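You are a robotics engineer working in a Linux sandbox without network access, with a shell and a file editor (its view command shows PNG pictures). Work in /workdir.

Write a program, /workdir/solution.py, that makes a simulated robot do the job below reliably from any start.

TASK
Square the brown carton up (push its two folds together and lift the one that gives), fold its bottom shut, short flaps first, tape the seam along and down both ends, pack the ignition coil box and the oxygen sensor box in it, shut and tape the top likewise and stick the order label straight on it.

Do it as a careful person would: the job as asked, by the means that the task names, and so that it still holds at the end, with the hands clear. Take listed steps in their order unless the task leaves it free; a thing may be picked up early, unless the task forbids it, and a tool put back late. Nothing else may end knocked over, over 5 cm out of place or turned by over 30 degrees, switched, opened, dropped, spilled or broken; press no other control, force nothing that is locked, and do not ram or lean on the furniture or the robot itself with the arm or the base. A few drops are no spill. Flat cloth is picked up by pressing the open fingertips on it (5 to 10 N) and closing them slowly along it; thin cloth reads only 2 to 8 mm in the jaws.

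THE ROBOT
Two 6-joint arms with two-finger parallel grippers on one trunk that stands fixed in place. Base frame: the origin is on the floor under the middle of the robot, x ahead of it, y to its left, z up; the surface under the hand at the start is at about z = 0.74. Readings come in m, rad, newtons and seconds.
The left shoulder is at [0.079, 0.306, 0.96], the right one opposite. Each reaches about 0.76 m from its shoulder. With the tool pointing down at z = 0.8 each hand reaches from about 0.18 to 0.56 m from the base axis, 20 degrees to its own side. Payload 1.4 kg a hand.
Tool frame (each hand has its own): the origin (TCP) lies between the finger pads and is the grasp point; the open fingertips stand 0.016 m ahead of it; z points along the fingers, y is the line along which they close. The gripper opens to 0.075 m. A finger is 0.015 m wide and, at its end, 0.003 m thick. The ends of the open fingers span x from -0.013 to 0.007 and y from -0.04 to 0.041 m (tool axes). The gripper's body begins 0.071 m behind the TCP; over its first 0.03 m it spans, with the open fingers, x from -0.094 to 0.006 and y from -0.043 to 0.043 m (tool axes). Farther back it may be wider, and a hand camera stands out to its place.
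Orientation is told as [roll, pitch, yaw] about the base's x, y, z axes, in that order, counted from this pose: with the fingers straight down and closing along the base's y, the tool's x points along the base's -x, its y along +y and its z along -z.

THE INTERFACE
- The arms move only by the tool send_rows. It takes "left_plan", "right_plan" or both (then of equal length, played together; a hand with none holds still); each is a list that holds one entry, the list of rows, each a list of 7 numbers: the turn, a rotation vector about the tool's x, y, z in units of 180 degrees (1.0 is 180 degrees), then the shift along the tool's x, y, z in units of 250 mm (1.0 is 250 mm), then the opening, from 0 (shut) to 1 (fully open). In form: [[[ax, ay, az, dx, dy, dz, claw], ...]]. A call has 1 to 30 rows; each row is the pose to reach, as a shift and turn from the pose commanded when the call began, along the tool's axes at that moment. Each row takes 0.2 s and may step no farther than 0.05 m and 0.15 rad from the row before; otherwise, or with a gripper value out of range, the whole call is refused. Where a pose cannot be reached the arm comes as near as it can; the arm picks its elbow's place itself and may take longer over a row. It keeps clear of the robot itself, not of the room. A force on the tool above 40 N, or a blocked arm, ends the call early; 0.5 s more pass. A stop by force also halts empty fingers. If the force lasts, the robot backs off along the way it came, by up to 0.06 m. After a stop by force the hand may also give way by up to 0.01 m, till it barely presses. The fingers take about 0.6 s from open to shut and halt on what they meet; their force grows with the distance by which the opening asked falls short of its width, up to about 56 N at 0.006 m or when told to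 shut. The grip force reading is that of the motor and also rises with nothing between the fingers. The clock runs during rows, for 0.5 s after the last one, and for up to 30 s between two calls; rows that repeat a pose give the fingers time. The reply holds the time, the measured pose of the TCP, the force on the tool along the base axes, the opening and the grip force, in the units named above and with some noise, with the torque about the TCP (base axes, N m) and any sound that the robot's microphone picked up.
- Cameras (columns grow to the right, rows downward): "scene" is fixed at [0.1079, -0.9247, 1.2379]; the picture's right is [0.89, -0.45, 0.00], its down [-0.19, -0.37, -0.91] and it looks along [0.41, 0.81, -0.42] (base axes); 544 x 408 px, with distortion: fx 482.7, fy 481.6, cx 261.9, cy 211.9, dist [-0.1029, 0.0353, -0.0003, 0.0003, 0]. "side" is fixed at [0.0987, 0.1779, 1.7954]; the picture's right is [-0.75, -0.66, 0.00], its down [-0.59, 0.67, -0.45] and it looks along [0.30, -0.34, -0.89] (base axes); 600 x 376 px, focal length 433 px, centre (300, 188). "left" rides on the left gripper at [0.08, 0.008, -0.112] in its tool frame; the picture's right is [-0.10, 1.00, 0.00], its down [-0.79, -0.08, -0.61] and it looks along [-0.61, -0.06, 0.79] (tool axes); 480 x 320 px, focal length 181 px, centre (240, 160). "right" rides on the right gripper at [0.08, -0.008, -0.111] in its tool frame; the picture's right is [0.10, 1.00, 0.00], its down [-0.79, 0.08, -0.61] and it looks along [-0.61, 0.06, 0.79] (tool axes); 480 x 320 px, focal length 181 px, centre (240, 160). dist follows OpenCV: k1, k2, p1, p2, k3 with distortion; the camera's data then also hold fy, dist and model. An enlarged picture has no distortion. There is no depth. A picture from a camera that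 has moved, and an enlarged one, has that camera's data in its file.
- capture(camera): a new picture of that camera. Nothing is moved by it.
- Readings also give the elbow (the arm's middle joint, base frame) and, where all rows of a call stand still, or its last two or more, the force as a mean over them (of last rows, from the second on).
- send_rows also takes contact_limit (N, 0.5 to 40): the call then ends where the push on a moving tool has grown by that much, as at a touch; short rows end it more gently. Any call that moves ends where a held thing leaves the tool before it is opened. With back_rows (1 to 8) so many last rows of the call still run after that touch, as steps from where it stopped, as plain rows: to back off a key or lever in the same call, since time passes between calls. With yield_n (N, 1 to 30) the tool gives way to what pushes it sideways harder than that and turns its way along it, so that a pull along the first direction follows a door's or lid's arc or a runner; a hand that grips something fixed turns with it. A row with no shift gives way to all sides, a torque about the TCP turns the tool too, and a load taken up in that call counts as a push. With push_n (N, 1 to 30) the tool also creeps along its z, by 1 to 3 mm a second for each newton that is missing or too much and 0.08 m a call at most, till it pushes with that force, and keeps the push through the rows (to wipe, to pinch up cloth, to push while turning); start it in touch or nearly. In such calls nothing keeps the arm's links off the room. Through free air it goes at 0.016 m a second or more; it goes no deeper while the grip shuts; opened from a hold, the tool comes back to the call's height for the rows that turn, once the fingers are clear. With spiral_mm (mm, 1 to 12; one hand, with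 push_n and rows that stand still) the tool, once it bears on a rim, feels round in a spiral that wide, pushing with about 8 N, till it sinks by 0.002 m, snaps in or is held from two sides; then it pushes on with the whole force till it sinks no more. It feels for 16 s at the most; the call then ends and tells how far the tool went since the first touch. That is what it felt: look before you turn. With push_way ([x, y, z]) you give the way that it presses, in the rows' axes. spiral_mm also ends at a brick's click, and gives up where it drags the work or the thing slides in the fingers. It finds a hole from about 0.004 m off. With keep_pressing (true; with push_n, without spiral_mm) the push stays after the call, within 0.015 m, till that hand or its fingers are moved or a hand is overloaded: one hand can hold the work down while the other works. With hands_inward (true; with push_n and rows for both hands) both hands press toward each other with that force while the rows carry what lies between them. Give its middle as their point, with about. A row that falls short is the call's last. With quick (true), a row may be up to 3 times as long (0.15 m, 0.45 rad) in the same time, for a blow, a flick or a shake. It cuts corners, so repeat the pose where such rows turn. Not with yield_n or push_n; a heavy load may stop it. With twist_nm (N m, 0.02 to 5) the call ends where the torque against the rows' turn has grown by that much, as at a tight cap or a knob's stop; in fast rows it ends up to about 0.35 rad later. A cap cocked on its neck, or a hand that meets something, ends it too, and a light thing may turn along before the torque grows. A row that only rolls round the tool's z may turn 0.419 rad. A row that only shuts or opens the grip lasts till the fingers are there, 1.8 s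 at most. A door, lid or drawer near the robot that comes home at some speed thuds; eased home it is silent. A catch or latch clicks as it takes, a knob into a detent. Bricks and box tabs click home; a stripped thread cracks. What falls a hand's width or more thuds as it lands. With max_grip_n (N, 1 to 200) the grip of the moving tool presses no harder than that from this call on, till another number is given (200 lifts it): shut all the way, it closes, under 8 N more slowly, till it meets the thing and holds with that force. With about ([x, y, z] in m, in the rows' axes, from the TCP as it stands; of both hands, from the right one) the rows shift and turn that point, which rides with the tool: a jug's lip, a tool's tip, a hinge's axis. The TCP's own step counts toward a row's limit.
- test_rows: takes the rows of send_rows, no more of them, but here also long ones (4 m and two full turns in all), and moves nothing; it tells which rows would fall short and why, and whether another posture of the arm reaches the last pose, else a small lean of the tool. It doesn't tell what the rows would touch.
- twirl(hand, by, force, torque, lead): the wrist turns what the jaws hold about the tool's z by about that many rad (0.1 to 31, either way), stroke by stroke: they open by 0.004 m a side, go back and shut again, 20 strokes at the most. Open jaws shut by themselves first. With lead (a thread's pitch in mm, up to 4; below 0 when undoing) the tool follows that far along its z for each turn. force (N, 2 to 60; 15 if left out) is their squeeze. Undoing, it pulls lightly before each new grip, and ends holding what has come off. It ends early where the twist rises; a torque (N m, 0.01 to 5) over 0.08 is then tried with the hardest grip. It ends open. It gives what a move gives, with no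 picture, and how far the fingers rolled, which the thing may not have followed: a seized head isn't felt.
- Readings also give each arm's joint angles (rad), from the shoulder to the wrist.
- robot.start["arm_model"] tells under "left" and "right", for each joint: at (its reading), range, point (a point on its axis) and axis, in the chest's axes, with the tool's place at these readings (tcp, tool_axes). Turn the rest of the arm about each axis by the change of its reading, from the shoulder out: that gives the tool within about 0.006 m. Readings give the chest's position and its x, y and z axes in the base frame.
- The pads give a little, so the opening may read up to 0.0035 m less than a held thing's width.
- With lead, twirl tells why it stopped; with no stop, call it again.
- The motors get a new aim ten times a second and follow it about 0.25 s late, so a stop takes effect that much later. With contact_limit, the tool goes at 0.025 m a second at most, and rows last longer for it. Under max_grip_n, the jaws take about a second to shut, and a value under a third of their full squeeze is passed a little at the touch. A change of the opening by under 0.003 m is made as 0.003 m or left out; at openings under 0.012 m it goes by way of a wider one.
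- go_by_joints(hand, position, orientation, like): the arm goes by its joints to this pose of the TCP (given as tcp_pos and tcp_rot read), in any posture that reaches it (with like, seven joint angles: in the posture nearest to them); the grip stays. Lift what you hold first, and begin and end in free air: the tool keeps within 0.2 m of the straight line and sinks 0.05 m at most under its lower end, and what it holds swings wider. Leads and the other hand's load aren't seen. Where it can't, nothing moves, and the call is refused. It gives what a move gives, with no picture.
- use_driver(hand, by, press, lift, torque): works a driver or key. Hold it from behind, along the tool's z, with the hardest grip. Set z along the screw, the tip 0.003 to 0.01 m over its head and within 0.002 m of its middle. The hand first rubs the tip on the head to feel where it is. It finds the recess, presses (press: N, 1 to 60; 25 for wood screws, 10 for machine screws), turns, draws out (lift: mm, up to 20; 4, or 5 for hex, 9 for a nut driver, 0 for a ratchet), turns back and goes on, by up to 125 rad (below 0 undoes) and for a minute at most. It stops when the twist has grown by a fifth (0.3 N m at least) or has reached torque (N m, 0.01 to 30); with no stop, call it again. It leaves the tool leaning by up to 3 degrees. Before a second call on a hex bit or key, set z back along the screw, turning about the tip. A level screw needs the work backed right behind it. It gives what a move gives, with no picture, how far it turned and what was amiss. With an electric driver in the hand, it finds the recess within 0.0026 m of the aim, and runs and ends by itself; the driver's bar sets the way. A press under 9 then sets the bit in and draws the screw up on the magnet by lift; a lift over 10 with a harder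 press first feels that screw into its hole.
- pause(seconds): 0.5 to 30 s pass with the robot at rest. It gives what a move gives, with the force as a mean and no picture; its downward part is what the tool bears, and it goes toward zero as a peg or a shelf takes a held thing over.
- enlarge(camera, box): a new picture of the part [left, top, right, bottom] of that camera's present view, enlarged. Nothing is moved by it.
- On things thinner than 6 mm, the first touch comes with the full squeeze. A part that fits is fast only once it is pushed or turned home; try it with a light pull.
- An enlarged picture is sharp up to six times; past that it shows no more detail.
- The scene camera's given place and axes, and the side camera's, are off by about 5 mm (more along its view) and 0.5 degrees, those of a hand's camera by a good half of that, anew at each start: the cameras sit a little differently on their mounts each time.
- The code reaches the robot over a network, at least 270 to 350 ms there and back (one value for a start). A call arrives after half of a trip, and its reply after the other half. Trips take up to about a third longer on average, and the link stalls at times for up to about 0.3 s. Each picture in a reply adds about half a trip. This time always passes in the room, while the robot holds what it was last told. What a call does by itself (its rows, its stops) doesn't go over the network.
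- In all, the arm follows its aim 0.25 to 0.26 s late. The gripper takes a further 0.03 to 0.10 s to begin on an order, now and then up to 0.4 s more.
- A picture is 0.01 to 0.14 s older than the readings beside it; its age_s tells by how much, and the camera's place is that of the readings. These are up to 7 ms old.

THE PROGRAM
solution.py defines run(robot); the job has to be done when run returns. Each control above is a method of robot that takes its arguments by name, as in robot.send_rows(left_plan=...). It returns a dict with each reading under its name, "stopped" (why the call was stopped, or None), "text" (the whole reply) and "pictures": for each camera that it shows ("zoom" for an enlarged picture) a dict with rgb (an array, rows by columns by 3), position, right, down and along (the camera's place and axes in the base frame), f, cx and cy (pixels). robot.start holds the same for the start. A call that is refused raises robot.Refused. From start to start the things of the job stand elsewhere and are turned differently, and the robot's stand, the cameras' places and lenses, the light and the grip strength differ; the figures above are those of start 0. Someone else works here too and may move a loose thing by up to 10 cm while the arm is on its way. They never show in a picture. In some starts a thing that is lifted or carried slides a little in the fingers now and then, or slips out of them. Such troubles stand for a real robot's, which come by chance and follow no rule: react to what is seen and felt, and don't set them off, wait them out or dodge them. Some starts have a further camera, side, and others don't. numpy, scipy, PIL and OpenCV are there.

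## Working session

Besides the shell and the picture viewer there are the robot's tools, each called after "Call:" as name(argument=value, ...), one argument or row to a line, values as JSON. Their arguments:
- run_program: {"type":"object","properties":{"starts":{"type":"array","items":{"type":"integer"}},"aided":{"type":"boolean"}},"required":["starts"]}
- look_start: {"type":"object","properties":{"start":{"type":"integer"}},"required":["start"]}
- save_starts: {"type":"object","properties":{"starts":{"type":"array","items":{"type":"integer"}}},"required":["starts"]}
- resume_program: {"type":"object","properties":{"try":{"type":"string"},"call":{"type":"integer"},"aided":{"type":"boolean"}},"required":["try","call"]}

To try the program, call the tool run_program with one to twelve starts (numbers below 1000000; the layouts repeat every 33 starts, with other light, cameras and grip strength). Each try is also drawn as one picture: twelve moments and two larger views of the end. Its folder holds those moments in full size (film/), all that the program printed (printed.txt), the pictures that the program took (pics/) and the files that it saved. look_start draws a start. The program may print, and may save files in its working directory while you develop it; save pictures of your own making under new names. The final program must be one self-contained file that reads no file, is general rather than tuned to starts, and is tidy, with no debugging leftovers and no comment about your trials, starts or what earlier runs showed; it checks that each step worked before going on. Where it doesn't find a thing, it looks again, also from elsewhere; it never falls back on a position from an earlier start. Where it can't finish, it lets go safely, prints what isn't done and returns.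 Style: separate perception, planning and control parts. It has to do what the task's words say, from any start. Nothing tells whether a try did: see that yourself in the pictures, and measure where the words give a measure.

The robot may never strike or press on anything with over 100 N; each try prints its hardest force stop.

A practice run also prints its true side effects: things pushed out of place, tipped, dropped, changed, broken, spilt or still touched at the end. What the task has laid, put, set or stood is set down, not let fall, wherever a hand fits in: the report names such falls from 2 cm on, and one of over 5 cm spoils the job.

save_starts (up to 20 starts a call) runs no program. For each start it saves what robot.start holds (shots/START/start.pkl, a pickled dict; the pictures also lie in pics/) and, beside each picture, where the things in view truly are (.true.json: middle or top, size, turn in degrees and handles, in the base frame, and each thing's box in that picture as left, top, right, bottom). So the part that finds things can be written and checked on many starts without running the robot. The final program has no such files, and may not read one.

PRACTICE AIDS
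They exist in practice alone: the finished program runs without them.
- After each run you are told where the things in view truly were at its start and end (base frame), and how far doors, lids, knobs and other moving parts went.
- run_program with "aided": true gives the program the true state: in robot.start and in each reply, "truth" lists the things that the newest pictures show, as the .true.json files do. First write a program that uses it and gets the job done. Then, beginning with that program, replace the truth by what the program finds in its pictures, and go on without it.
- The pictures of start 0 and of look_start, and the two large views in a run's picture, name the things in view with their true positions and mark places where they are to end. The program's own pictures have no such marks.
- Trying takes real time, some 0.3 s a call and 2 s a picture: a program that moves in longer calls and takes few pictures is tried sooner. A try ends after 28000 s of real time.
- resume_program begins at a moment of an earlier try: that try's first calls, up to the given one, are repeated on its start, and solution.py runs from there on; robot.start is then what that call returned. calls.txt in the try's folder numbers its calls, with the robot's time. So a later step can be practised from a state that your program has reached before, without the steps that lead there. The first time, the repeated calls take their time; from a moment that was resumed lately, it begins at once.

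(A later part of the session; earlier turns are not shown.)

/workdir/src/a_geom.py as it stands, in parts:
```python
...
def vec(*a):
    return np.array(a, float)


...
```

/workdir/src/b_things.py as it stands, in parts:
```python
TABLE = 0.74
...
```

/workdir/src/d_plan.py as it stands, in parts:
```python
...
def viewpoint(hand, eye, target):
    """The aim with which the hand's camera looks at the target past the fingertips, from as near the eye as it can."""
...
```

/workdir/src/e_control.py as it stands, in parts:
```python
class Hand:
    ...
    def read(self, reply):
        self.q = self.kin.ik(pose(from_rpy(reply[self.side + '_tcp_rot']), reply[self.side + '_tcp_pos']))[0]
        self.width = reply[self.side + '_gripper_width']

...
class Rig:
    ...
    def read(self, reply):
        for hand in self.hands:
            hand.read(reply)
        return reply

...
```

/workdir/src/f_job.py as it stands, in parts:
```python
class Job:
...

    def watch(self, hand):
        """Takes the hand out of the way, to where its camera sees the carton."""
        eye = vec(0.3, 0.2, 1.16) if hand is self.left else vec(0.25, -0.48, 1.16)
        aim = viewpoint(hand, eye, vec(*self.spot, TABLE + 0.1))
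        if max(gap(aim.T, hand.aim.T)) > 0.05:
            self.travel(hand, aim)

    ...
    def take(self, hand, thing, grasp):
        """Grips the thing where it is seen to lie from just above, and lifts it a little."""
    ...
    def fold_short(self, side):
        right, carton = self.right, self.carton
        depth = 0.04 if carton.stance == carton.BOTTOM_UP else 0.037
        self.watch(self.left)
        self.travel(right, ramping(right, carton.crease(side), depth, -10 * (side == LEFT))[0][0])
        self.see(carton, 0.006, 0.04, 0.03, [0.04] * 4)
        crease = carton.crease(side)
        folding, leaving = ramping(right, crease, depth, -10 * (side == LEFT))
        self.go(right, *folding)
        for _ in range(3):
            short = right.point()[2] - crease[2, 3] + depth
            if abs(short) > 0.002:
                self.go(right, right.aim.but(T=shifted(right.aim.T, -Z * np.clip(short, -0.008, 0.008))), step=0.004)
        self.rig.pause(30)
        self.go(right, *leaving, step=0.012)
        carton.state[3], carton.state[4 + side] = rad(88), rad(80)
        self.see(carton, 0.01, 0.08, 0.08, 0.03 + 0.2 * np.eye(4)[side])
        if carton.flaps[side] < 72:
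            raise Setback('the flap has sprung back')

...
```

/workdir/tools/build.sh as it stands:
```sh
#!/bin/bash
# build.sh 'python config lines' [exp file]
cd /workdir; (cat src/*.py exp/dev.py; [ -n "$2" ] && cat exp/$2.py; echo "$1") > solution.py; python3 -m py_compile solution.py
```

Call:
resume_program(
  try="055_start13",
  call=43,
  aided=true,
)

```text
start 13: the program ran to its end; ended at 270 s after 54 calls; force stops 0; side effects: none; picture: runs/056_start13/film.png
truly, at the start (base frame, m): brown carton middle [0.407, -0.147, 0.742], turned -106.0 degrees; ignition coil box middle [0.535, 0.071, 0.762], turned -91.0 degrees; brown carton inside top [0.364, -0.134, 0.818], turned -106.0 degrees; oxygen sensor box middle [0.316, 0.153, 0.76], turned 83.0 degrees; order label middle [0.425, 0.237, 0.815], turned -83.0 degrees; brown carton front bottom flap middle [0.322, -0.122, 0.742], turned to 0.0 degrees (shut 90.0, open 0.0); brown carton left bottom flap middle [0.334, -0.094, 0.748], turned to 0.0 degrees (shut 90.0, open 0.0); brown carton left wall middle [0.416, -0.118, 0.748], turned to 2.0 degrees (shut 90.0, open 0.0); brown carton back wall middle [0.365, -0.291, 0.751], turned to 178.0 degrees (shut 90.0, open 0.0); brown carton back bottom flap middle [0.28, -0.266, 0.751], turned to 0.0 degrees (shut 90.0, open 0.0); brown carton front top flap middle [0.492, -0.172, 0.742], turned to 0.0 degrees (shut 90.0, open 0.0); brown carton left top flap middle [0.497, -0.142, 0.748], turned to 0.0 degrees (shut 90.0, open 0.0); brown carton back top flap middle [0.45, -0.316, 0.751], turned to 0.0 degrees (shut 90.0, open 0.0); label feeder middle [0.458, 0.241, 0.777], turned -83.0 degrees; red tape gun middle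 [0.473, -0.476, 0.769], turned -15.0 degrees; leaflet middle [0.723, -0.099, 0.873], turned -89.0 degrees
truly, at the end (base frame, m): brown carton middle [0.294, -0.142, 0.866], turned -78.0 degrees; ignition coil box middle [0.572, 0.332, 0.762], turned -30.0 degrees; brown carton inside top [0.369, -0.126, 0.911], turned -78.0 degrees; oxygen sensor box middle [0.316, 0.153, 0.76], turned 83.0 degrees; order label middle [0.425, 0.237, 0.815], turned -83.0 degrees; brown carton back bottom flap middle [0.443, -0.104, 0.955], turned to -1.2 degrees (shut 90.0, open 0.0); brown carton left bottom flap middle [0.355, -0.056, 0.915], turned to 87.6 degrees (shut 90.0, open 0.0); brown carton front bottom flap middle [0.293, -0.142, 0.955], turned to -1.4 degrees (shut 90.0, open 0.0); brown carton right bottom flap middle [0.381, -0.191, 0.92], turned to 79.7 degrees (shut 90.0, open 0.0); brown carton back wall middle [0.443, -0.104, 0.866], turned to 87.8 degrees (shut 90.0, open 0.0); brown carton left wall middle [0.346, -0.019, 0.866], turned to 92.2 degrees (shut 90.0, open 0.0); brown carton right wall middle [0.391, -0.228, 0.866], turned to 92.2 degrees (shut 90.0, open 0.0); brown carton back top flap middle [0.442, -0.104, 0.778], turned to 1.2 degrees (shut 90.0, open 0.0); brown carton left top flap middle [0.346, -0.019, 0.782], turned to 1.2 degrees (shut 90.0, open 0.0); brown carton front top flap middle [0.295, -0.142, 0.778], turned to 1.3 degrees (shut 90.0, open 0.0); brown carton right top flap middle [0.391, -0.228, 0.782], turned to 0.0 degrees (shut 90.0, open 0.0)
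truly, parts that move: brown carton front bottom flap turns from 90 (shut) to 0 (open) degrees: 0 at the start, -11.8 to 0.1 on the way, -1.4 at the end; brown carton left bottom flap turns from 90 (shut) to 0 (open) degrees: 0 at the start, 0 to 144.2 on the way, 87.6 at the end; brown carton left wall turns from 90 (shut) to 0 (open) degrees: 2 at the start, 2 to 135 on the way, 92.2 at the end; brown carton back wall turns from 90 (shut) to 0 (open) degrees: 178 at the start, 45 to 178 on the way, 87.8 at the end; brown carton back bottom flap turns from 90 (shut) to 0 (open) degrees: 0 at the start, -10.8 to 12.4 on the way, -1.2 at the end; brown carton front top flap turns from 90 (shut) to 0 (open) degrees: 0 at the start, -0.8 to 4 on the way, 1.3 at the end; brown carton left top flap turns from 90 (shut) to 0 (open) degrees: 0 at the start, 0 to 1.5 on the way, 1.2 at the end; brown carton back top flap turns from 90 (shut) to 0 (open) degrees: 0 at the start, 0 to 2.3 on the way, 1.2 at the end
```

```bash
cd /workdir && cat runs/056_start13/log.txt | cut -c1-220
```

```text
STEP 4 square the carton up t=90 call=43 real=0
    . 95 c44 square_up:1421 |l [411 -4 827] e[2 -1 -5] F[2 -1 -0] w0.0 C[413 -128 742] -90 t0 lw=2
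    . 98 c45 square_up:1422 |r [411 -401 835] e[-1 -1 0] F[-2 1 0] w8.2 C[413 -128 742] -90 t0 lw=2
  m11 ok carton [408 -199] [0.6 2.0 -0.0 0.0 -0.0 -0.0] E[-6 4 -0] 1 t0 lw=2 | le78/78 sc164/164 si85/85 x5
    . 104 c49 square_up:1425 |l [403 -24 742] e[-2 -8 1] F[-1 4 1] w0.0 |r [414 -387 749] e[4 -3 4] F[-0 -7 3] w7.8 C[417 -132 742] -90 t0 lw=2
    . 115 c51 square_up:1429 |l [405 -14 740] e[2 10 -3] F[0 6 4] w0.0 |r [427 -227 894] e[15 -24 4] F[1 -9 12] w8.2 C[416 -131 743] -91 t1 lw=94
    . 117 c52 square_up:1430 |l [401 116 873] e[-1 0 1] F[0 -0 -1] w0.0 C[416 -131 742] -91 t0 lw=99
    . 127 c54 square_up:1431 |r [413 -222 936] e[1 0 -0] F[-0 0 -0] w8.2 C[432 -112 742] -90 t0 lw=84
    . 130 c55 watch:1306 |l [348 76 1099] e[-3 1 3] F[2 -1 1] w74.9 C[432 -112 742] -90 t0 lw=84
    . 133 c56 watch:1306 |r [333 -288 1022] e[0 1 -1] F[0 1 -0] w74.9 C[432 -112 742] -90 t0 lw=84
  m12 ok carton [426 -187] [-0.1 84.1 -0.0 0.0 -0.0 -0.0] E[-6 -0 -0] -0 t0 lw=84 | le48/51 ri71/73 sc111/115 x13
STEP 5 stand it on end t=133 call=59 real=72
    . 138 c60 stand_up:1443 |r [304 -129 1036] e[0 -0 -0] F[1 2 0] w74.9 C[432 -112 742] -90 t0 lw=84
    . 141 c61 stand_up:1444 |r [344 -130 893] e[-1 -1 2] F[-1 -1 0] w74.9 C[432 -112 742] -90 t0 lw=84
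    . 142 c62 stand_up:1445 |r [341 -131 902] e[-2 -1 -1] F[0 1 1] w19.5 C[429 -112 745] -90 t1 lw=84
    . 144 c63 grip_board:1455 |r [342 -131 906] e[-1 -2 3] F[0 0 1] w2.7 C[428 -110 743] -91 t2 lw=83 bb=-11 ft=2
    . 151 c64 stand_up:1447 |r [472 -107 956] e[-3 0 7] F[-3 -2 2] w2.7 C[329 -129 867] -70 t90 lw=81 bb=12
    . 153 c65 stand_up:1448 |r [477 -104 957] e[2 3 8] F[-1 -1 1] w34.7 C[319 -133 866] -70 t90 lw=81
    . 154 c66 stand_up:1449 |r [475 -107 1011] e[-0 1 2] F[-2 -2 -1] w34.7 C[319 -133 866] -70 t90 lw=81
  m13 ok carton [390 -121] [19.9 81.1 0.1 -0.5 -2.6 0.2] E[-4 -3 -1] -0 t90 lw=81 | le51/51 ri120/120 sc82/82 x6
STEP 6 fold the right bottom flap t=154 call=69 real=116
    . 160 c70 fold_short:1463 |r [430 -240 1033] e[-1 2 -2] F[3 1 1] w0.0 C[319 -133 866] -70 t90 lw=81
  m14 ok carton [391 -120] [20.2 80.8 0.5 -0.1 -0.6 0.7] E[-4 -3 -1] 0 t90 lw=81 | le57/58 ri50/50 sc90/91 x4
    . 170 c75 fold_short:1467 |r [423 -180 885] e[5 -5 8] F[-1 1 5] w0.0 C[326 -128 866] -74 t90 lw=87 rb=135
    . 172 c76 fold_short:1471 |r [422 -179 870] e[3 -4 1] F[0 1 3] w0.0 C[328 -139 866] -75 t90 lw=86 rb=136
    . 172 c77 fold_short:1471 |r [420 -178 872] e[2 -4 0] F[-2 -1 2] w0.0 C[328 -140 866] -75 t90 lw=86 rb=134
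    . 207 c79 fold_short:1473 |r [418 -170 1016] e[1 -1 2] F[0 0 0] w0.0 C[328 -149 866] -76 t90 lw=87 rb=80
  m15 ok carton [399 -134] [14.3 87.4 0.3 80.5 -1.9 1.6] E[-4 -0 -1] 0 t90 lw=87 rb=80 | le63/66 ri97/100 sc75/77 x4
STEP 7 fold the left bottom flap t=207 call=82 real=212
    . 218 c84 fold_short:1463 |r [376 -12 1040] e[3 -2 2] F[0 0 0] w0.0 C[328 -149 866] -76 t90 lw=87 rb=80
  m16 ok carton [399 -134] [14.2 87.3 0.1 80.4 -1.3 1.6] E[-5 -1 -1] 0 t90 lw=87 rb=80 | le59/61 ri51/53 sc73/74 x2
    . 230 c89 fold_short:1467 |r [388 -72 891] e[5 5 12] F[0 -3 10] w0.0 C[314 -151 866] -85 t90 lw=92 fb=-11 rb=94 lb=121
   TEXT send_rows ['the right wrist leant on something, up to 5 N']
    . 231 c90 fold_short:1471 |r [389 -70 886] e[6 6 15] F[-1 -1 6] w0.0 C[312 -151 866] -85 t90 lw=92 fb=-12 rb=99 lb=128
   TEXT send_rows ['the right wrist leant on something, up to 6 N']
    . 232 c91 fold_short:1471 |r [390 -70 875] e[7 6 13] F[-0 -1 6] w0.0 C[307 -151 866] -85 t89 lw=92 fb=-10 rb=107 lb=138 ft=3
   TEXT send_rows ['the right wrist leant on something, up to 4 N']
    . 233 c92 fold_short:1471 |r [386 -72 867] e[3 4 7] F[-1 -1 5] w0.0 C[301 -152 866] -85 t88 lw=92 fb=-8 rb=114 lb=144 ft=4
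    . 268 c94 fold_short:1473 |r [381 -82 1013] e[-3 -0 -1] F[-4 -0 -2] w0.0 C[294 -142 866] -78 t90 lw=92 rb=80 lb=88
  m17 ok carton [365 -124] [12.1 91.8 -2.0 81.2 -1.4 86.0] E[-4 -1 -1] 0 t90 lw=92 rb=80 lb=88 | le52/56 ri88/89 sc107/109 x3
STEP 8 fold the front bottom flap t=268 call=97 real=324
```

View /workdir/runs/056_start13/film.png

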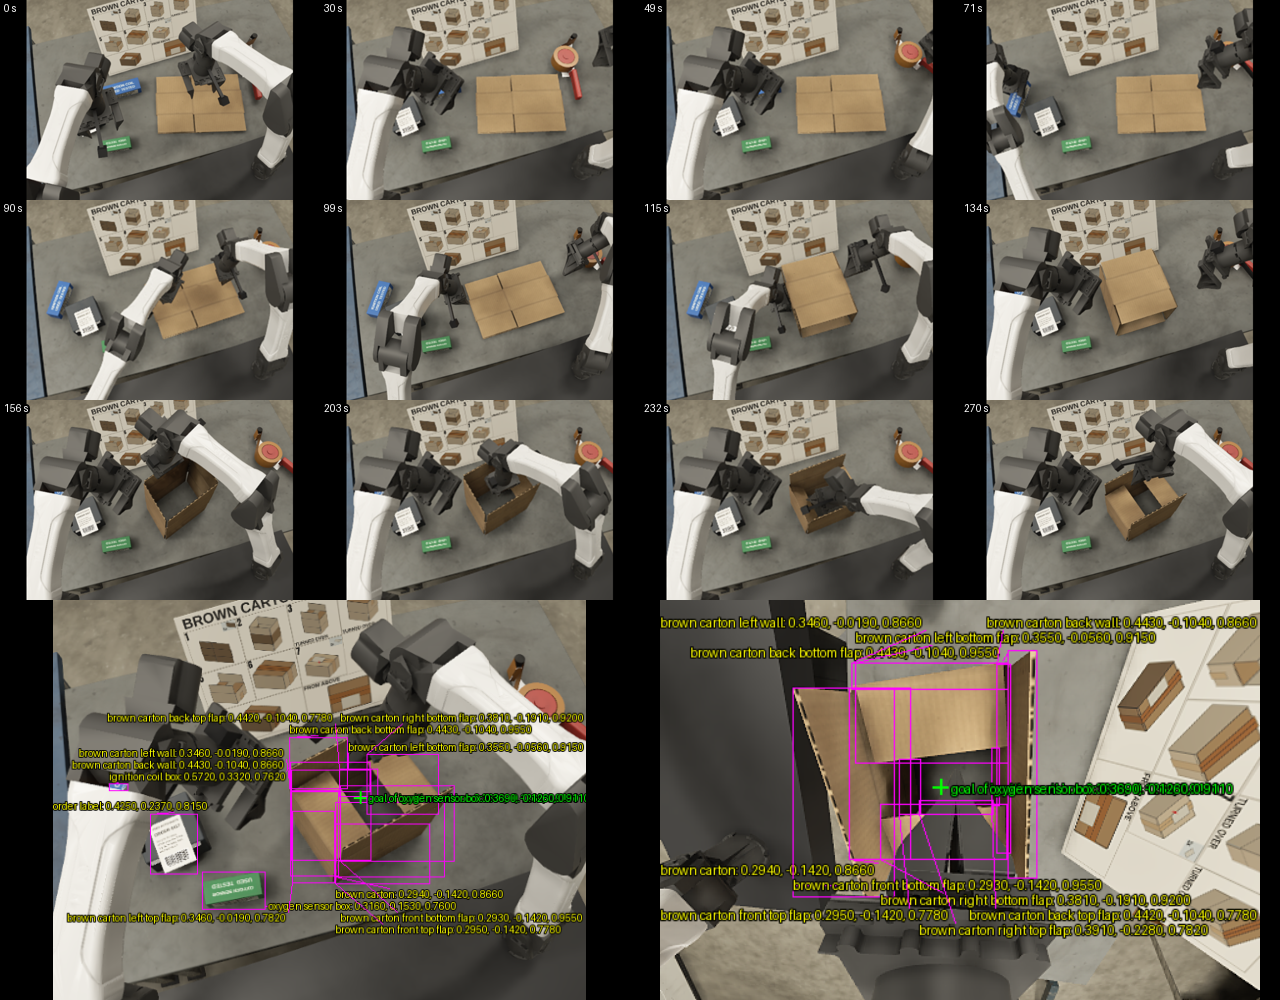

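```bash
cd /workdir && tools/build.sh "RESUME=('056_start13',8); STOP=15" && echo ok
```

```text
ok
```

Call:
resume_program(
  try="056_start13",
  call=97,
  aided=true,
)

```text
start 13: the program ran to its end; ended at 541 s after 96 calls; force stops 0; side effects: none; picture: runs/057_start13/film.png
truly, at the start (base frame, m): brown carton middle [0.407, -0.147, 0.742], turned -106.0 degrees; ignition coil box middle [0.535, 0.071, 0.762], turned -91.0 degrees; brown carton inside top [0.364, -0.134, 0.818], turned -106.0 degrees; oxygen sensor box middle [0.316, 0.153, 0.76], turned 83.0 degrees; order label middle [0.425, 0.237, 0.815], turned -83.0 degrees; brown carton front bottom flap middle [0.322, -0.122, 0.742], turned to 0.0 degrees (shut 90.0, open 0.0); brown carton left bottom flap middle [0.334, -0.094, 0.748], turned to 0.0 degrees (shut 90.0, open 0.0); brown carton left wall middle [0.416, -0.118, 0.748], turned to 2.0 degrees (shut 90.0, open 0.0); brown carton back wall middle [0.365, -0.291, 0.751], turned to 178.0 degrees (shut 90.0, open 0.0); brown carton back bottom flap middle [0.28, -0.266, 0.751], turned to 0.0 degrees (shut 90.0, open 0.0); brown carton front top flap middle [0.492, -0.172, 0.742], turned to 0.0 degrees (shut 90.0, open 0.0); brown carton left top flap middle [0.497, -0.142, 0.748], turned to 0.0 degrees (shut 90.0, open 0.0); brown carton back top flap middle [0.45, -0.316, 0.751], turned to 0.0 degrees (shut 90.0, open 0.0); label feeder middle [0.458, 0.241, 0.777], turned -83.0 degrees; red tape gun middle [0.473, -0.476, 0.769], turned -15.0 degrees; leaflet middle [0.723, -0.099, 0.873], turned -89.0 degrees
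truly, at the end (base frame, m): brown carton middle [0.485, -0.199, 0.792], turned -81.0 degrees; ignition coil box middle [0.572, 0.332, 0.762], turned -30.0 degrees; brown carton inside top [0.409, -0.212, 0.748], turned -81.0 degrees; oxygen sensor box middle [0.306, 0.14, 0.76], turned 135.0 degrees; order label middle [0.425, 0.237, 0.815], turned -83.0 degrees; brown carton left top flap middle [0.392, -0.109, 0.877], turned to 1.1 degrees (shut 90.0, open 0.0); label feeder middle [0.458, 0.241, 0.777], turned -83.0 degrees; brown carton left wall middle [0.392, -0.108, 0.792], turned to 88.7 degrees (shut 90.0, open 0.0); brown carton left bottom flap middle [0.399, -0.145, 0.746], turned to 90.0 degrees (shut 90.0, open 0.0); brown carton back top flap middle [0.335, -0.227, 0.881], turned to 1.2 degrees (shut 90.0, open 0.0); brown carton front top flap middle [0.485, -0.199, 0.881], turned to 0.2 degrees (shut 90.0, open 0.0); brown carton back wall middle [0.334, -0.227, 0.792], turned to 91.3 degrees (shut 90.0, open 0.0); brown carton back bottom flap middle [0.371, -0.221, 0.742], turned to 90.3 degrees (shut 90.0, open 0.0); brown carton front bottom flap middle [0.447, -0.206, 0.742], turned to 90.2 degrees (shut 90.0, open 0.0); brown carton right bottom flap middle [0.42, -0.281, 0.746], turned to 90.0 degrees (shut 90.0, open 0.0); brown carton right top flap middle [0.427, -0.319, 0.877], turned to 0.0 degrees (shut 90.0, open 0.0)
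truly, parts that move: brown carton front bottom flap turns from 90 (shut) to 0 (open) degrees: 0 at the start, -11.8 to 90.3 on the way, 90.2 at the end; brown carton left bottom flap turns from 90 (shut) to 0 (open) degrees: 0 at the start, 0 to 144.2 on the way, 90 at the end; brown carton left wall turns from 90 (shut) to 0 (open) degrees: 2 at the start, 2 to 135 on the way, 88.7 at the end; brown carton back wall turns from 90 (shut) to 0 (open) degrees: 178 at the start, 45 to 178 on the way, 91.3 at the end; brown carton back bottom flap turns from 90 (shut) to 0 (open) degrees: 0 at the start, -10.8 to 90.3 on the way, 90.3 at the end; brown carton front top flap turns from 90 (shut) to 0 (open) degrees: 0 at the start, -0.8 to 4 on the way, 0.2 at the end; brown carton left top flap turns from 90 (shut) to 0 (open) degrees: 0 at the start, 0 to 1.5 on the way, 1.1 at the end; brown carton back top flap turns from 90 (shut) to 0 (open) degrees: 0 at the start, 0 to 2.5 on the way, 1.2 at the end
```

```bash
cd /workdir && cat runs/057_start13/log.txt | cut -c1-200
```

```text
STEP 8 fold the front bottom flap t=268 call=97 real=0
    . 276 c98 watch:1306 |r [329 -287 1022] e[-4 1 -2] F[0 0 -1] w74.9 C[294 -142 866] -78 t90 lw=92 rb=80 lb=88
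    . 280 c99 fold_long:1495 |l [260 0 984] e[0 1 2] F[1 -0 0] w74.9 C[294 -142 866] -78 t90 lw=92 rb=80 lb=88
  m18 ok carton [364 -122] [12.2 92.2 -1.4 79.7 -0.9 87.0] E[-4 1 -1] 0 t90 lw=92 rb=80 lb=88 | le64/65 ri85/88 sc129/130 x3
    . 284 c103 fold_long:1498 |l [274 -68 977] e[1 -1 -5] F[-1 2 0] w74.9 C[294 -142 866] -78 t90 lw=92 rb=80 lb=88
    . 286 c104 grip_board:1455 |l [276 -69 977] e[2 -2 -5] F[-1 0 -0] w2.3 C[292 -142 866] -78 t90 lw=92 rb=80 lb=88
    . 294 c106 fold_long:1500 |l [375 -77 928] e[-4 -1 -3] F[-2 1 5] w2.7 C[344 -169 866] -71 t90 lw=88 fb=78 rb=88 lb=89
    . 308 c108 fold_long:1502 |l [361 -83 957] e[-1 -0 -6] F[1 -1 1] w2.3 C[348 -168 867] -71 t90 lw=87 fb=46 rb=84 lb=89
    . 309 c109 fold_long:1503 |l [361 -83 957] e[-1 -0 -6] F[1 0 -1] w21.5 C[348 -168 866] -71 t90 lw=87 fb=45 rb=84 lb=89
    . 311 c110 fold_long:1504 |l [338 -18 960] e[-1 -1 -3] F[2 -1 -1] w21.5 C[348 -168 866] -71 t90 lw=87 fb=45 rb=84 lb=89
  m19 ok carton [418 -144] [19.5 87.5 45.6 88.2 -1.2 88.5] E[-3 2 -1] 0 t90 lw=87 fb=45 rb=84 lb=89 | le85/87 ri74/79 sc108/113 x3
STEP 9 fold the back bottom flap t=311 call=113 real=108
    . 316 c114 fold_long:1495 |l [444 15 977] e[1 -0 -5] F[-2 0 -0] w74.9 C[348 -168 866] -71 t90 lw=87 fb=45 rb=84 lb=89
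  m20 ok carton [417 -144] [19.6 87.4 46.9 87.8 -1.1 88.0] E[-4 1 -1] 1 t90 lw=87 fb=45 rb=84 lb=89 | le81/81 ri74/79 sc114/118 x3
    . 320 c118 fold_long:1498 |l [465 -52 985] e[-0 -0 3] F[-1 2 -1] w74.9 C[348 -168 866] -71 t90 lw=87 fb=45 rb=84 lb=89
    . 322 c119 grip_board:1455 |l [466 -52 983] e[0 -0 0] F[-0 1 0] w2.3 C[346 -168 866] -71 t90 lw=87 fb=45 rb=84 lb=89
    . 328 c120 fold_long:1500 |l [402 -69 932] e[-0 -0 1] F[-0 -0 4] w2.7 C[347 -167 866] -72 t90 lw=89 fb=41 rb=89 bb=78 lb=89 bt=2
    . 344 c122 fold_long:1502 |l [379 -36 965] e[2 1 2] F[0 2 1] w2.3 C[374 -164 867] -39 t90 lw=89 fb=41 rb=88 bb=46 lb=88
    . 345 c123 fold_long:1503 |l [378 -37 965] e[1 1 2] F[-0 2 1] w21.5 C[374 -165 866] -39 t90 lw=89 fb=41 rb=88 bb=45 lb=88
    . 347 c124 fold_long:1504 |l [323 5 963] e[1 -1 0] F[1 -2 0] w21.5 C[374 -165 866] -39 t90 lw=89 fb=41 rb=88 bb=45 lb=88
  m21 ok carton [420 -105] [50.8 88.6 42.6 89.9 46.0 87.9] E[-5 1 -1] -0 t90 lw=89 fb=41 rb=88 bb=45 lb=88 | le91/94 ri74/74 sc145/149 x2
STEP 10 tape the bottom t=347 call=127 real=200
    . 358 c129 tape:1514 |l [371 -67 1020] e[-3 -0 4] F[-1 1 0] w74.5 C[374 -165 866] -39 t90 lw=89 fb=41 rb=88 bb=45 lb=88
    . 366 c131 take:1337 |r [434 -646 848] e[2 -2 4] F[-1 3 0] w74.9 C[374 -165 866] -39 t90 lw=89 fb=41 rb=88 bb=45 lb=88
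  m22 ok gun [468 -610] [27.6] E[-2 3] 3 t0 | ri90/96 si53/53 sc50/52 x3
    . 370 c135 take:1342 |r [430 -644 754] e[-1 0 -0] F[0 -1 0] w74.9 C[374 -165 866] -39 t90 lw=89 fb=41 rb=88 bb=45 lb=88
    . 372 c136 take:1343 |r [431 -646 753] e[-0 -2 -1] F[1 0 1] w21.8 C[374 -165 866] -39 t90 lw=89 fb=41 rb=88 bb=45 lb=88
    . 374 c137 take:1347 |r [430 -642 779] e[-1 2 -5] F[-0 -1 -5] w21.8 C[374 -165 866] -39 t90 lw=89 fb=41 rb=88 bb=45 lb=88
    . 382 c139 tape:1521 |r [590 -223 1088] e[-0 1 4] F[1 0 -3] w21.8 C[374 -165 866] -39 t90 lw=89 fb=41 rb=88 bb=45 lb=88
  m23 ok carton [420 -107] [50.9 88.5 41.3 89.7 45.6 87.0] E[-4 -1 -1] -0 t90 lw=89 fb=41 rb=88 bb=45 lb=88 | le61/68 sc46/46 si66/66 x1
    . 390 c143 tape:1524 |l [369 -68 919] e[-5 1 -1] F[-1 0 22] w30.8 C[374 -164 866] -39 t90 lw=89 fb=90 rb=90 bb=90 lb=90 bt=2
   TEXT send_rows ['heard: rip']
   TEXT send_rows ['heard: rip']
    . 403 c145 tape:1527 |r [459 -120 1116] e[5 -5 -7] F[1 -1 2] w21.8 C[374 -164 866] -39 t90 lw=89 fb=90 rb=90 bb=90 lb=90 bt=2
    . 411 c147 tape:1529 |l [453 -62 918] e[-3 1 0] F[-1 1 20] w0.0 C[374 -164 866] -39 t90 lw=89 fb=90 rb=90 bb=90 lb=90 bt=2
   TEXT send_rows ['heard: rip, rip, rip']
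   TEXT send_rows ['heard: rip']
    . 423 c149 tape:1531 |r [224 72 1039] e[1 -1 -1] F[-1 -1 -3] w21.8 C[374 -164 866] -39 t90 lw=89 fb=90 rb=90 bb=90 lb=90 bt=2
    . 424 c150 tape:1532 |l [452 -61 917] e[-3 2 -1] F[2 -0 20] w0.0 C[374 -164 866] -39 t90 lw=89 fb=90 rb=90 bb=90 lb=90 bt=2
   TEXT send_rows ['heard: rip, rip, snap']
    . 430 c151 tape:1533 |r [288 22 1047] e[0 2 7] F[-6 6 -4] w21.8 C[375 -163 866] -39 t90 lw=89 fb=90 rb=90 bb=90 lb=90 bt=2
    . 431 c152 tape:1534 |l [454 -61 918] e[-1 2 -0] F[-0 -1 19] w0.0 C[376 -163 866] -39 t90 lw=89 fb=90 rb=90 bb=90 lb=90 bt=2
    . 439 c154 tape:1535 |r [385 -55 1196] e[4 1 -4] F[-1 0 -6] w21.8 C[376 -164 866] -39 t90 lw=89 fb=90 rb=90 bb=90 lb=90 bt=2
    . 444 c155 tape:1536 |l [381 37 973] e[-0 2 -3] F[3 -1 -1] w0.0 C[375 -164 866] -39 t90 lw=89 fb=90 rb=90 bb=90 lb=90 bt=2
    . 452 c157 put:1355 |r [427 -645 785] e[-4 -1 1] F[-1 2 -4] w21.8 C[375 -164 866] -39 t90 lw=89 fb=90 rb=90 bb=90 lb=90 bt=2
    . 454 c158 put:1356 |r [436 -645 755] e[5 -1 3] F[-1 -1 2] w21.8 C[375 -164 866] -39 t90 lw=89 fb=90 rb=90 bb=90 lb=90 bt=2
    . 457 c159 release:1350 |r [429 -639 745] e[-2 5 -7] F[-2 2 0] w74.9 C[375 -164 866] -39 t90 lw=89 fb=90 rb=90 bb=90 lb=90 bt=2
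    . 458 c160 put:1359 |r [429 -641 825] e[-2 3 -9] F[0 -1 -1] w74.9 C[375 -164 866] -39 t90 lw=89 fb=90 rb=90 bb=90 lb=90 bt=2
STEP 11 turn the carton t=458 call=160 real=512
    . 462 c161 turn_carton:1542 |l [344 28 972] e[-1 3 -4] F[1 -1 1] w0.0 C[375 -164 866] -39 t90 lw=89 fb=90 rb=90 bb=90 lb=90 bt=2
    . 466 c162 turn_carton:1542 |r [496 -237 968] e[0 3 -8] F[-1 -0 -1] w0.0 C[375 -164 866] -39 t90 lw=89 fb=90 rb=90 bb=90 lb=90 bt=2
  m24 ok carton [421 -105] [50.8 90.0 90.0 90.0 90.0 90.0] E[-4 0 -1] -0 t90 lw=89 fb=90 rb=90 bb=90 lb=90 bt=2 | le64/68 ri30/40 sc120/126 x8
    . 478 c167 turn_carton:1545 |l [432 73 943] e[-1 -2 -3] F[-1 1 -1] w0.0 |r [408 -286 947] e[-2 -0 1] F[-2 1 -1] w0.0 C[343 -121 866] -79 t90 lw=89 fb=90 rb=90 bb=90 lb=90
STEP 12 turn it over t=478 call=167 real=546
    . 480 c168 flip:1555 |l [363 43 889] e[-0 -1 -1] F[1 -0 -0] w0.0 C[343 -121 866] -79 t90 lw=89 fb=90 rb=90 bb=90 lb=90
    . 484 c169 flip:1555 |r [441 -266 891] e[1 -1 1] F[-0 1 -0] w0.0 C[343 -121 866] -79 t90 lw=89 fb=90 rb=90 bb=90 lb=90
  m25 ok carton [414 -109] [11.5 90.0 90.0 90.0 90.0 90.0] E[-5 -1 -1] 0 t90 lw=89 fb=90 rb=90 bb=90 lb=90 | le73/77 ri44/49 sc104/105 x2
    . 488 c173 pinch:1553 |l [370 15 831] e[1 1 1] F[-2 2 1] w0.0 |r [417 -239 828] e[-3 0 -2] F[1 -0 0] w0.0 C[343 -121 866] -79 t90 lw=89 fb=90 rb=90 bb=90 lb=90
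    . 492 c174 pinch:1553 |l [412 3 901] e[0 0 1] F[-1 8 -2] w0.0 |r [454 -210 900] e[-2 1 0] F[1 -8 -1] w0.0 C[467 -102 956] -79 t176 lw=89 fb=90 rb=90 bb=90 lb=90
    . 502 c176 pinch:1553 |l [406 -74 827] e[-1 1 -3] F[1 -2 -2] w0.0 |r [462 -336 832] e[-0 1 2] F[-3 2 0] w0.0 C[485 -199 792] -81 t90 lw=89 fb=90 rb=90 bb=90 lb=90
    . 504 c177 pinch:1553 |l [375 -24 943] e[-0 1 3] F[1 -0 0] w0.0 |r [452 -392 937] e[-2 3 -3] F[2 -2 -0] w0.0 C[485 -199 792] -81 t90 lw=89 fb=90 rb=90 bb=90 lb=90
  m26 ok carton [406 -209] [9.6 90.0 2.4 -0.6 -0.4 2.4] E[-3 5 0] 1 t90 lw=89 | le63/72 ri54/61 sc71/73 x6
STEP 13 pack the first box t=504 call=180 real=608
    . 509 c181 watch:1306 |r [333 -288 1024] e[0 0 0] F[2 -1 0] w74.9 C[485 -199 792] -81 t90 lw=89
    . 514 c182 take:1337 |l [312 151 846] e[1 -1 2] F[1 0 -1] w74.9 C[485 -199 792] -81 t90 lw=89
  m27 ok sensor [309 151] [-96.9] E[-7 -2] 0 t0 | le41/41 x1
    . 516 c184 take:1342 |l [307 153 752] e[-2 3 -2] F[-0 1 2] w74.9 C[485 -199 792] -81 t90 lw=89
    . 520 c185 take:1343 |l [306 155 749] e[-3 5 -4] F[-0 0 -1] w44.1 C[485 -199 792] -81 t90 lw=89
    . 522 c186 take:1347 |l [308 154 782] e[-1 4 -2] F[1 -0 -3] w44.1 C[485 -199 792] -81 t90 lw=89
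    . 527 c187 put:1355 |l [298 141 783] e[-3 1 -1] F[-1 0 -1] w44.1 C[485 -199 792] -81 t90 lw=89
    . 528 c188 put:1356 |l [298 142 750] e[-3 3 -2] F[-1 -1 0] w44.1 C[485 -199 792] -81 t90 lw=89
    . 530 c189 release:1350 |l [300 142 750] e[-1 2 -2] F[1 -1 0] w74.9 C[485 -199 792] -81 t90 lw=89
    . 532 c190 put:1359 |l [303 140 833] e[2 0 -1] F[0 0 -1] w74.9 C[485 -199 792] -81 t90 lw=89
    . 535 c191 watch:1306 |l [352 75 1094] e[1 1 -1] F[-2 0 -1] w74.9 C[485 -199 792] -81 t90 lw=89
   TEXT send_rows ['right hand out of reach, approached as far as the arm can: row 16 (row 16: the arm would meet the other arm; short by 0.015 m and 0.035 rad)']
    . 540 c193 take:1337 |r [336 93 884] e[-0 0 0] F[-1 -0 -0] w74.9 C[485 -199 792] -81 t90 lw=89
FAILED Setback('an arm fell short of its aim') [('pack', 1577), ('take', 1337), ('travel', 1299), ('travel', 1264), ('play', 1706), ('play', 1234), ('send', 1216)]
```

View /workdir/runs/057_start13/film.png

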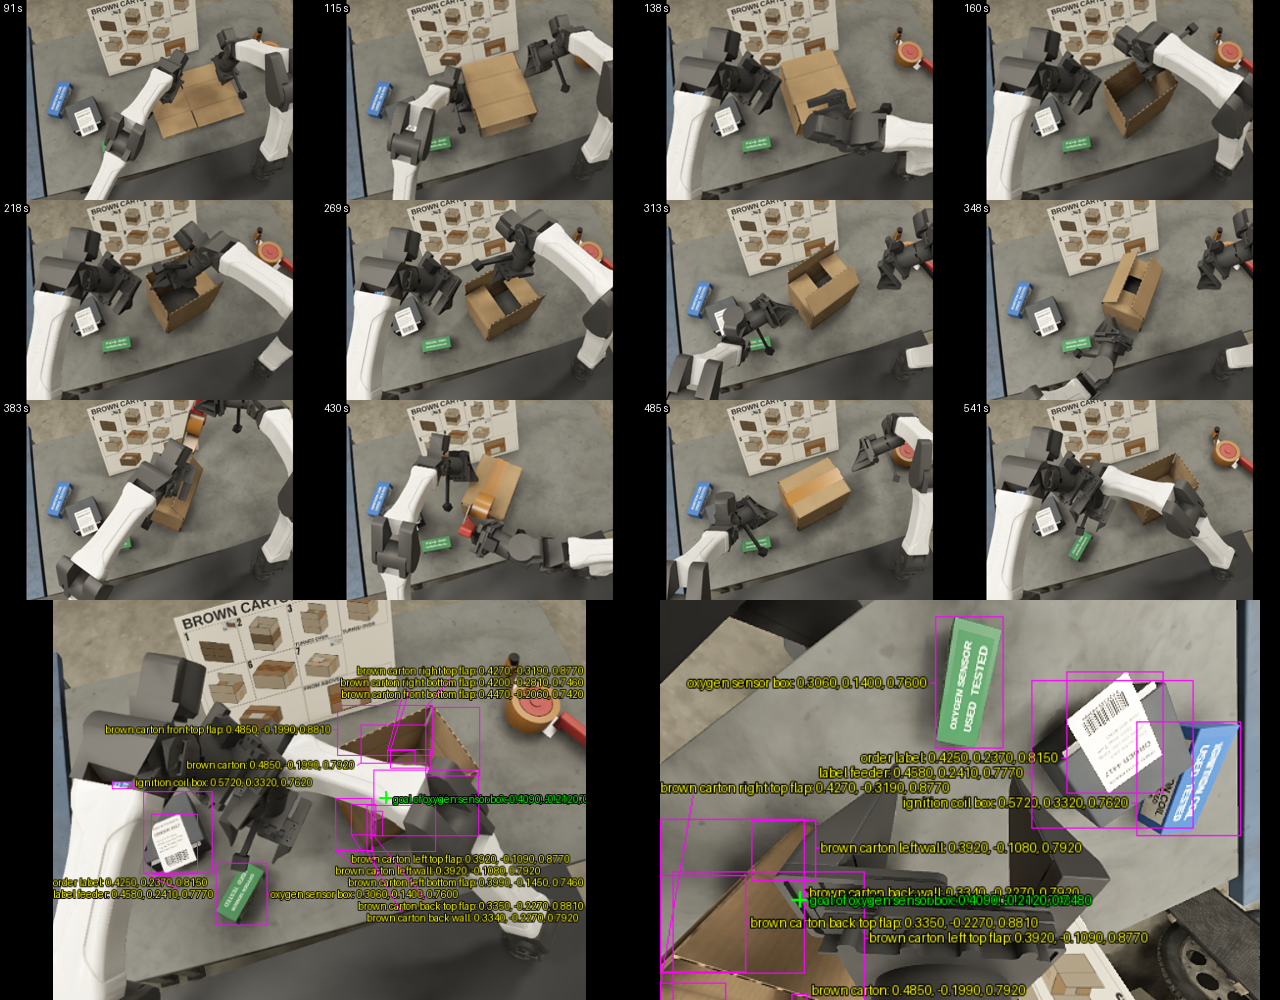

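```bash
cd /workdir
python3 - <<'E'
import re
p='src/f_job.py'; s=open(p).read()
s=s.replace('''    def watch(self, hand):
        """Takes the hand out of the way, to where its camera sees the carton."""
        eye = vec(0.3, 0.2, 1.16) if hand is self.left else vec(0.25, -0.48, 1.16)
        aim = viewpoint(hand, eye, vec(*self.spot, TABLE + 0.1))
''','''    def watch(self, hand, aside=0.0):
        """Takes the hand out of the way, to where its camera sees the carton."""
        eye = vec(0.3, 0.2 + aside, 1.16) if hand is self.left else vec(0.25, -0.48, 1.16)
        aim = viewpoint(hand, eye, vec(*self.spot, TABLE + 0.1) + Y * aside)
''')
s=s.replace('''        self.watch(self.left)
        self.take(right, item,''','''        self.watch(self.left, 0.22)
        self.take(right, item,''')
open(p,'w').write(s)
E
tools/build.sh "RESUME=('057_start13',13); STOP=17" && echo ok
```

```text
ok
```

Call:
resume_program(
  try="057_start13",
  call=180,
  aided=true,
)

```text
start 13: the program ran to its end; ended at 634 s after 51 calls; force stops 0; side effects: wj coil box is still touched; wj carton front top is still touched; oxygen sensor box was let fall 2 cm into its place; picture: runs/058_start13/film.png
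truly, at the start (base frame, m): brown carton middle [0.407, -0.147, 0.742], turned -106.0 degrees; ignition coil box middle [0.535, 0.071, 0.762], turned -91.0 degrees; brown carton inside top [0.364, -0.134, 0.818], turned -106.0 degrees; oxygen sensor box middle [0.316, 0.153, 0.76], turned 83.0 degrees; order label middle [0.425, 0.237, 0.815], turned -83.0 degrees; brown carton front bottom flap middle [0.322, -0.122, 0.742], turned to 0.0 degrees (shut 90.0, open 0.0); brown carton left bottom flap middle [0.334, -0.094, 0.748], turned to 0.0 degrees (shut 90.0, open 0.0); brown carton left wall middle [0.416, -0.118, 0.748], turned to 2.0 degrees (shut 90.0, open 0.0); brown carton back wall middle [0.365, -0.291, 0.751], turned to 178.0 degrees (shut 90.0, open 0.0); brown carton back bottom flap middle [0.28, -0.266, 0.751], turned to 0.0 degrees (shut 90.0, open 0.0); brown carton front top flap middle [0.492, -0.172, 0.742], turned to 0.0 degrees (shut 90.0, open 0.0); brown carton left top flap middle [0.497, -0.142, 0.748], turned to 0.0 degrees (shut 90.0, open 0.0); brown carton back top flap middle [0.45, -0.316, 0.751], turned to 0.0 degrees (shut 90.0, open 0.0); label feeder middle [0.458, 0.241, 0.777], turned -83.0 degrees; red tape gun middle [0.473, -0.476, 0.769], turned -15.0 degrees; leaflet middle [0.723, -0.099, 0.873], turned -89.0 degrees
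truly, at the end (base frame, m): brown carton middle [0.45, -0.128, 0.792], turned -78.0 degrees; ignition coil box middle [0.421, -0.166, 0.813], turned -77.0 degrees; oxygen sensor box middle [0.382, -0.187, 0.767], turned -81.0 degrees; order label middle [0.425, 0.237, 0.815], turned -83.0 degrees; brown carton front top flap middle [0.451, -0.128, 0.881], turned to -1.4 degrees (shut 90.0, open 0.0); brown carton front bottom flap middle [0.413, -0.136, 0.742], turned to 90.2 degrees (shut 90.0, open 0.0); brown carton right wall middle [0.397, -0.25, 0.792], turned to 88.7 degrees (shut 90.0, open 0.0); brown carton right bottom flap middle [0.388, -0.213, 0.746], turned to 89.9 degrees (shut 90.0, open 0.0); brown carton right top flap middle [0.397, -0.251, 0.877], turned to -0.8 degrees (shut 90.0, open 0.0); brown carton left top flap middle [0.36, -0.071, 0.816], turned to 126.6 degrees (shut 90.0, open 0.0); brown carton back bottom flap middle [0.338, -0.155, 0.742], turned to 90.2 degrees (shut 90.0, open 0.0); brown carton back wall middle [0.3, -0.163, 0.792], turned to 91.3 degrees (shut 90.0, open 0.0); brown carton back top flap middle [0.301, -0.162, 0.881], turned to 1.2 degrees (shut 90.0, open 0.0); brown carton left bottom flap middle [0.362, -0.078, 0.746], turned to 89.9 degrees (shut 90.0, open 0.0); brown carton left wall middle [0.353, -0.041, 0.792], turned to 88.7 degrees (shut 90.0, open 0.0); label feeder middle [0.458, 0.241, 0.777], turned -83.0 degrees
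truly, parts that move: brown carton front bottom flap turns from 90 (shut) to 0 (open) degrees: 0 at the start, -1.4 to 90.3 on the way, 90.2 at the end; brown carton left bottom flap turns from 90 (shut) to 0 (open) degrees: 0 at the start, 0 to 90.2 on the way, 89.9 at the end; brown carton left wall turns from 90 (shut) to 0 (open) degrees: 2 at the start, 2 to 92.2 on the way, 88.7 at the end; brown carton back wall turns from 90 (shut) to 0 (open) degrees: 178 at the start, 87.8 to 178 on the way, 91.3 at the end; brown carton back bottom flap turns from 90 (shut) to 0 (open) degrees: 0 at the start, -1.2 to 90.3 on the way, 90.2 at the end; brown carton front top flap turns from 90 (shut) to 0 (open) degrees: 0 at the start, -4.2 to 1.3 on the way, -1.4 at the end; brown carton left top flap turns from 90 (shut) to 0 (open) degrees: 0 at the start, 0 to 137.3 on the way, 126.6 at the end; brown carton back top flap turns from 90 (shut) to 0 (open) degrees: 0 at the start, 0 to 2.5 on the way, 1.2 at the end
```

```bash
cd /workdir && cat runs/058_start13/log.txt | cut -c1-200
```

```text
STEP 13 pack the first box t=504 call=180 real=0
    . 510 c181 watch:1306 |r [333 -289 1024] e[1 -0 0] F[0 -1 -1] w74.9 C[480 -199 792] -79 t90 lw=89
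    . 514 c182 take:1337 |l [312 152 846] e[0 -0 2] F[1 -0 -0] w74.9 C[480 -199 792] -79 t90 lw=89
  m27 ok sensor [309 151] [-96.8] E[-7 -2] 0 t0 | le42/42 x0
    . 517 c184 take:1342 |l [307 151 753] e[-2 1 -1] F[-0 -0 1] w74.9 C[480 -199 792] -79 t90 lw=89
    . 521 c185 take:1343 |l [307 153 750] e[-3 3 -4] F[-0 -1 1] w44.1 C[480 -199 792] -79 t90 lw=89
    . 522 c186 take:1347 |l [308 152 782] e[-1 2 -1] F[1 1 -3] w44.1 C[480 -199 792] -79 t90 lw=89
    . 528 c187 put:1355 |l [297 141 781] e[-4 2 -3] F[-0 1 -1] w44.1 C[480 -199 792] -79 t90 lw=89
    . 529 c188 put:1356 |l [302 139 755] e[1 -0 3] F[-0 2 4] w44.1 C[480 -199 792] -79 t90 lw=89
    . 531 c189 release:1350 |l [304 138 755] e[3 -1 3] F[0 -0 2] w74.9 C[480 -199 792] -79 t90 lw=89
    . 533 c190 put:1359 |l [304 139 835] e[3 -0 1] F[0 -0 -1] w74.9 C[480 -199 792] -79 t90 lw=89
    . 535 c191 watch:1306 |l [360 255 1030] e[-1 1 4] F[1 -0 -1] w74.9 C[480 -199 792] -79 t90 lw=89
    . 540 c192 take:1337 |r [295 147 850] e[-1 3 5] F[-1 -2 0] w74.9 C[480 -199 792] -79 t90 lw=89
  m28 ok sensor [304 140] [-45.1] E[-5 2] -0 t0 | ri46/46 sc14/14 x1
    . 543 c195 take:1342 |r [298 140 753] e[-2 -3 -2] F[0 0 0] w74.9 C[480 -199 792] -79 t90 lw=89
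    . 547 c196 take:1343 |r [298 139 750] e[-2 -4 -4] F[-1 -1 1] w44.1 C[480 -199 792] -79 t90 lw=89
    . 549 c197 take:1347 |r [299 139 778] e[-1 -5 -6] F[2 4 -2] w44.1 C[480 -199 792] -79 t90 lw=89
    . 555 c198 pack:1579 |r [395 -202 962] e[-5 -4 -5] F[1 -1 -1] w44.1 C[480 -199 792] -79 t90 lw=89
  m29 ok carton [401 -209] [11.0 90.0 1.5 0.1 0.4 2.3] E[-5 6 0] -0 t90 lw=89 | le69/70 ri37/52 si46/46 x1
   TEXT send_rows ['the right forearm leant on something, up to 10 N']
    . 564 c202 pack:1582 |r [393 -190 785] e[29 14 20] F[-1 -2 5] w44.1 C[464 -131 792] -79 t86 lw=89 lt=101
   TEXT send_rows ['the right forearm leant on something, up to 10 N']
    . 565 c203 release:1350 |r [393 -190 784] e[30 14 20] F[-2 -1 5] w53.8 C[463 -131 792] -79 t88 lw=89 ft=-4 lt=100
   TEXT send_rows ['the right forearm leant on something, up to 9 N']
    . 569 c204 pack:1585 |r [394 -198 969] e[1 0 2] F[-1 -1 -0] w53.8 C[449 -135 792] -76 t90 lw=89 lt=55
STEP 14 pack the second box t=569 call=204 real=130
    . 574 c205 watch:1306 |r [334 -288 1024] e[1 0 0] F[1 0 0] w74.9 C[449 -135 792] -76 t90 lw=89 lt=55
    . 576 c206 take:1337 |l [565 341 851] e[5 1 2] F[-4 -0 -0] w74.9 C[449 -135 792] -76 t90 lw=89 lt=55
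  m30 ok coil [567 334] [-30.1] E[-5 2] -0 t0 | le50/50 ri3/15 sc13/22 x2 > le50/50 sc13/22 x2
    . 580 c210 take:1342 |l [563 333 758] e[-4 -1 -1] F[-0 0 0] w74.9 C[449 -135 792] -76 t90 lw=89 lt=55
    . 584 c211 take:1343 |l [562 333 754] e[-5 -1 -5] F[-1 0 0] w51.1 C[449 -135 792] -76 t90 lw=89 lt=55
    . 585 c212 take:1347 |l [560 332 779] e[-8 -1 -10] F[2 1 -3] w51.1 C[449 -135 792] -76 t90 lw=89 lt=55
    . 592 c213 put:1355 |l [454 59 786] e[-7 -0 -3] F[0 0 -2] w51.1 C[449 -135 792] -76 t90 lw=89 lt=55
    . 594 c214 put:1356 |l [458 59 756] e[-3 -0 -1] F[1 -0 4] w51.1 C[449 -135 792] -76 t90 lw=89 lt=55
    . 595 c215 release:1350 |l [458 59 754] e[-3 -0 -3] F[1 -1 0] w74.9 C[449 -135 792] -76 t90 lw=89 lt=55
    . 597 c216 put:1359 |l [458 60 834] e[-3 1 -4] F[0 0 0] w74.9 C[449 -135 792] -76 t90 lw=89 lt=55
    . 600 c217 watch:1306 |l [361 254 1027] e[0 0 0] F[1 1 1] w74.9 C[449 -135 792] -76 t90 lw=89 lt=55
    . 605 c218 take:1337 |r [466 60 852] e[2 3 2] F[-1 -2 -0] w74.9 C[449 -135 792] -76 t90 lw=89 lt=55
  m31 ok coil [460 60] [-30.0] E[-4 2] 0 t0 | le11/17 ri49/49 x3
    . 608 c221 take:1342 |r [462 56 760] e[-2 -2 0] F[1 0 0] w74.9 C[449 -135 792] -76 t90 lw=89 lt=55
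    . 612 c222 take:1343 |r [463 55 756] e[-2 -3 -4] F[2 2 1] w51.1 C[449 -135 792] -76 t90 lw=89 lt=55
    . 614 c223 take:1347 |r [461 52 782] e[-3 -6 -7] F[2 1 -2] w51.1 C[449 -135 792] -76 t90 lw=89 lt=55
    . 619 c224 pack:1579 |r [403 -231 968] e[-7 -2 -3] F[0 0 -2] w51.1 C[449 -135 792] -76 t90 lw=89 lt=55
  m32 NO carton [401 -209] [11.0 90.0 1.5 0.1 0.4 2.3] E[26 -55 0] -3 t90 lw=89 lt=55 | le29/72 ri16/70 si15/46 x4
  m33 ok carton [371 -154] [14.1 90.0 1.5 0.1 0.4 2.3] E[-4 -0 0] 0 t90 lw=89 lt=55 | le59/61 ri24/41 si37/39 x3
    . 630 c229 pack:1582 |r [421 -167 808] e[11 1 38] F[-6 0 18] w51.1 C[450 -134 792] -77 t90 lw=89 ft=-4 lt=137
   TEXT send_rows ["right hand out of reach, approached as far as the arm can: row 1 (row 1: the arm can't take that pose from this posture; short by 0.0 m and 0.052 rad)"]
    . 634 c231 release:1350 |r [418 -169 809] e[0 -0 0] F[0 -0 0] w61.2 C[450 -128 792] -78 t90 lw=89 lt=127
FAILED Setback('an arm fell short of its aim') [('pack', 1583), ('release', 1350), ('grip', 1254), ('play', 1706), ('play', 1234), ('send', 1216)]
```

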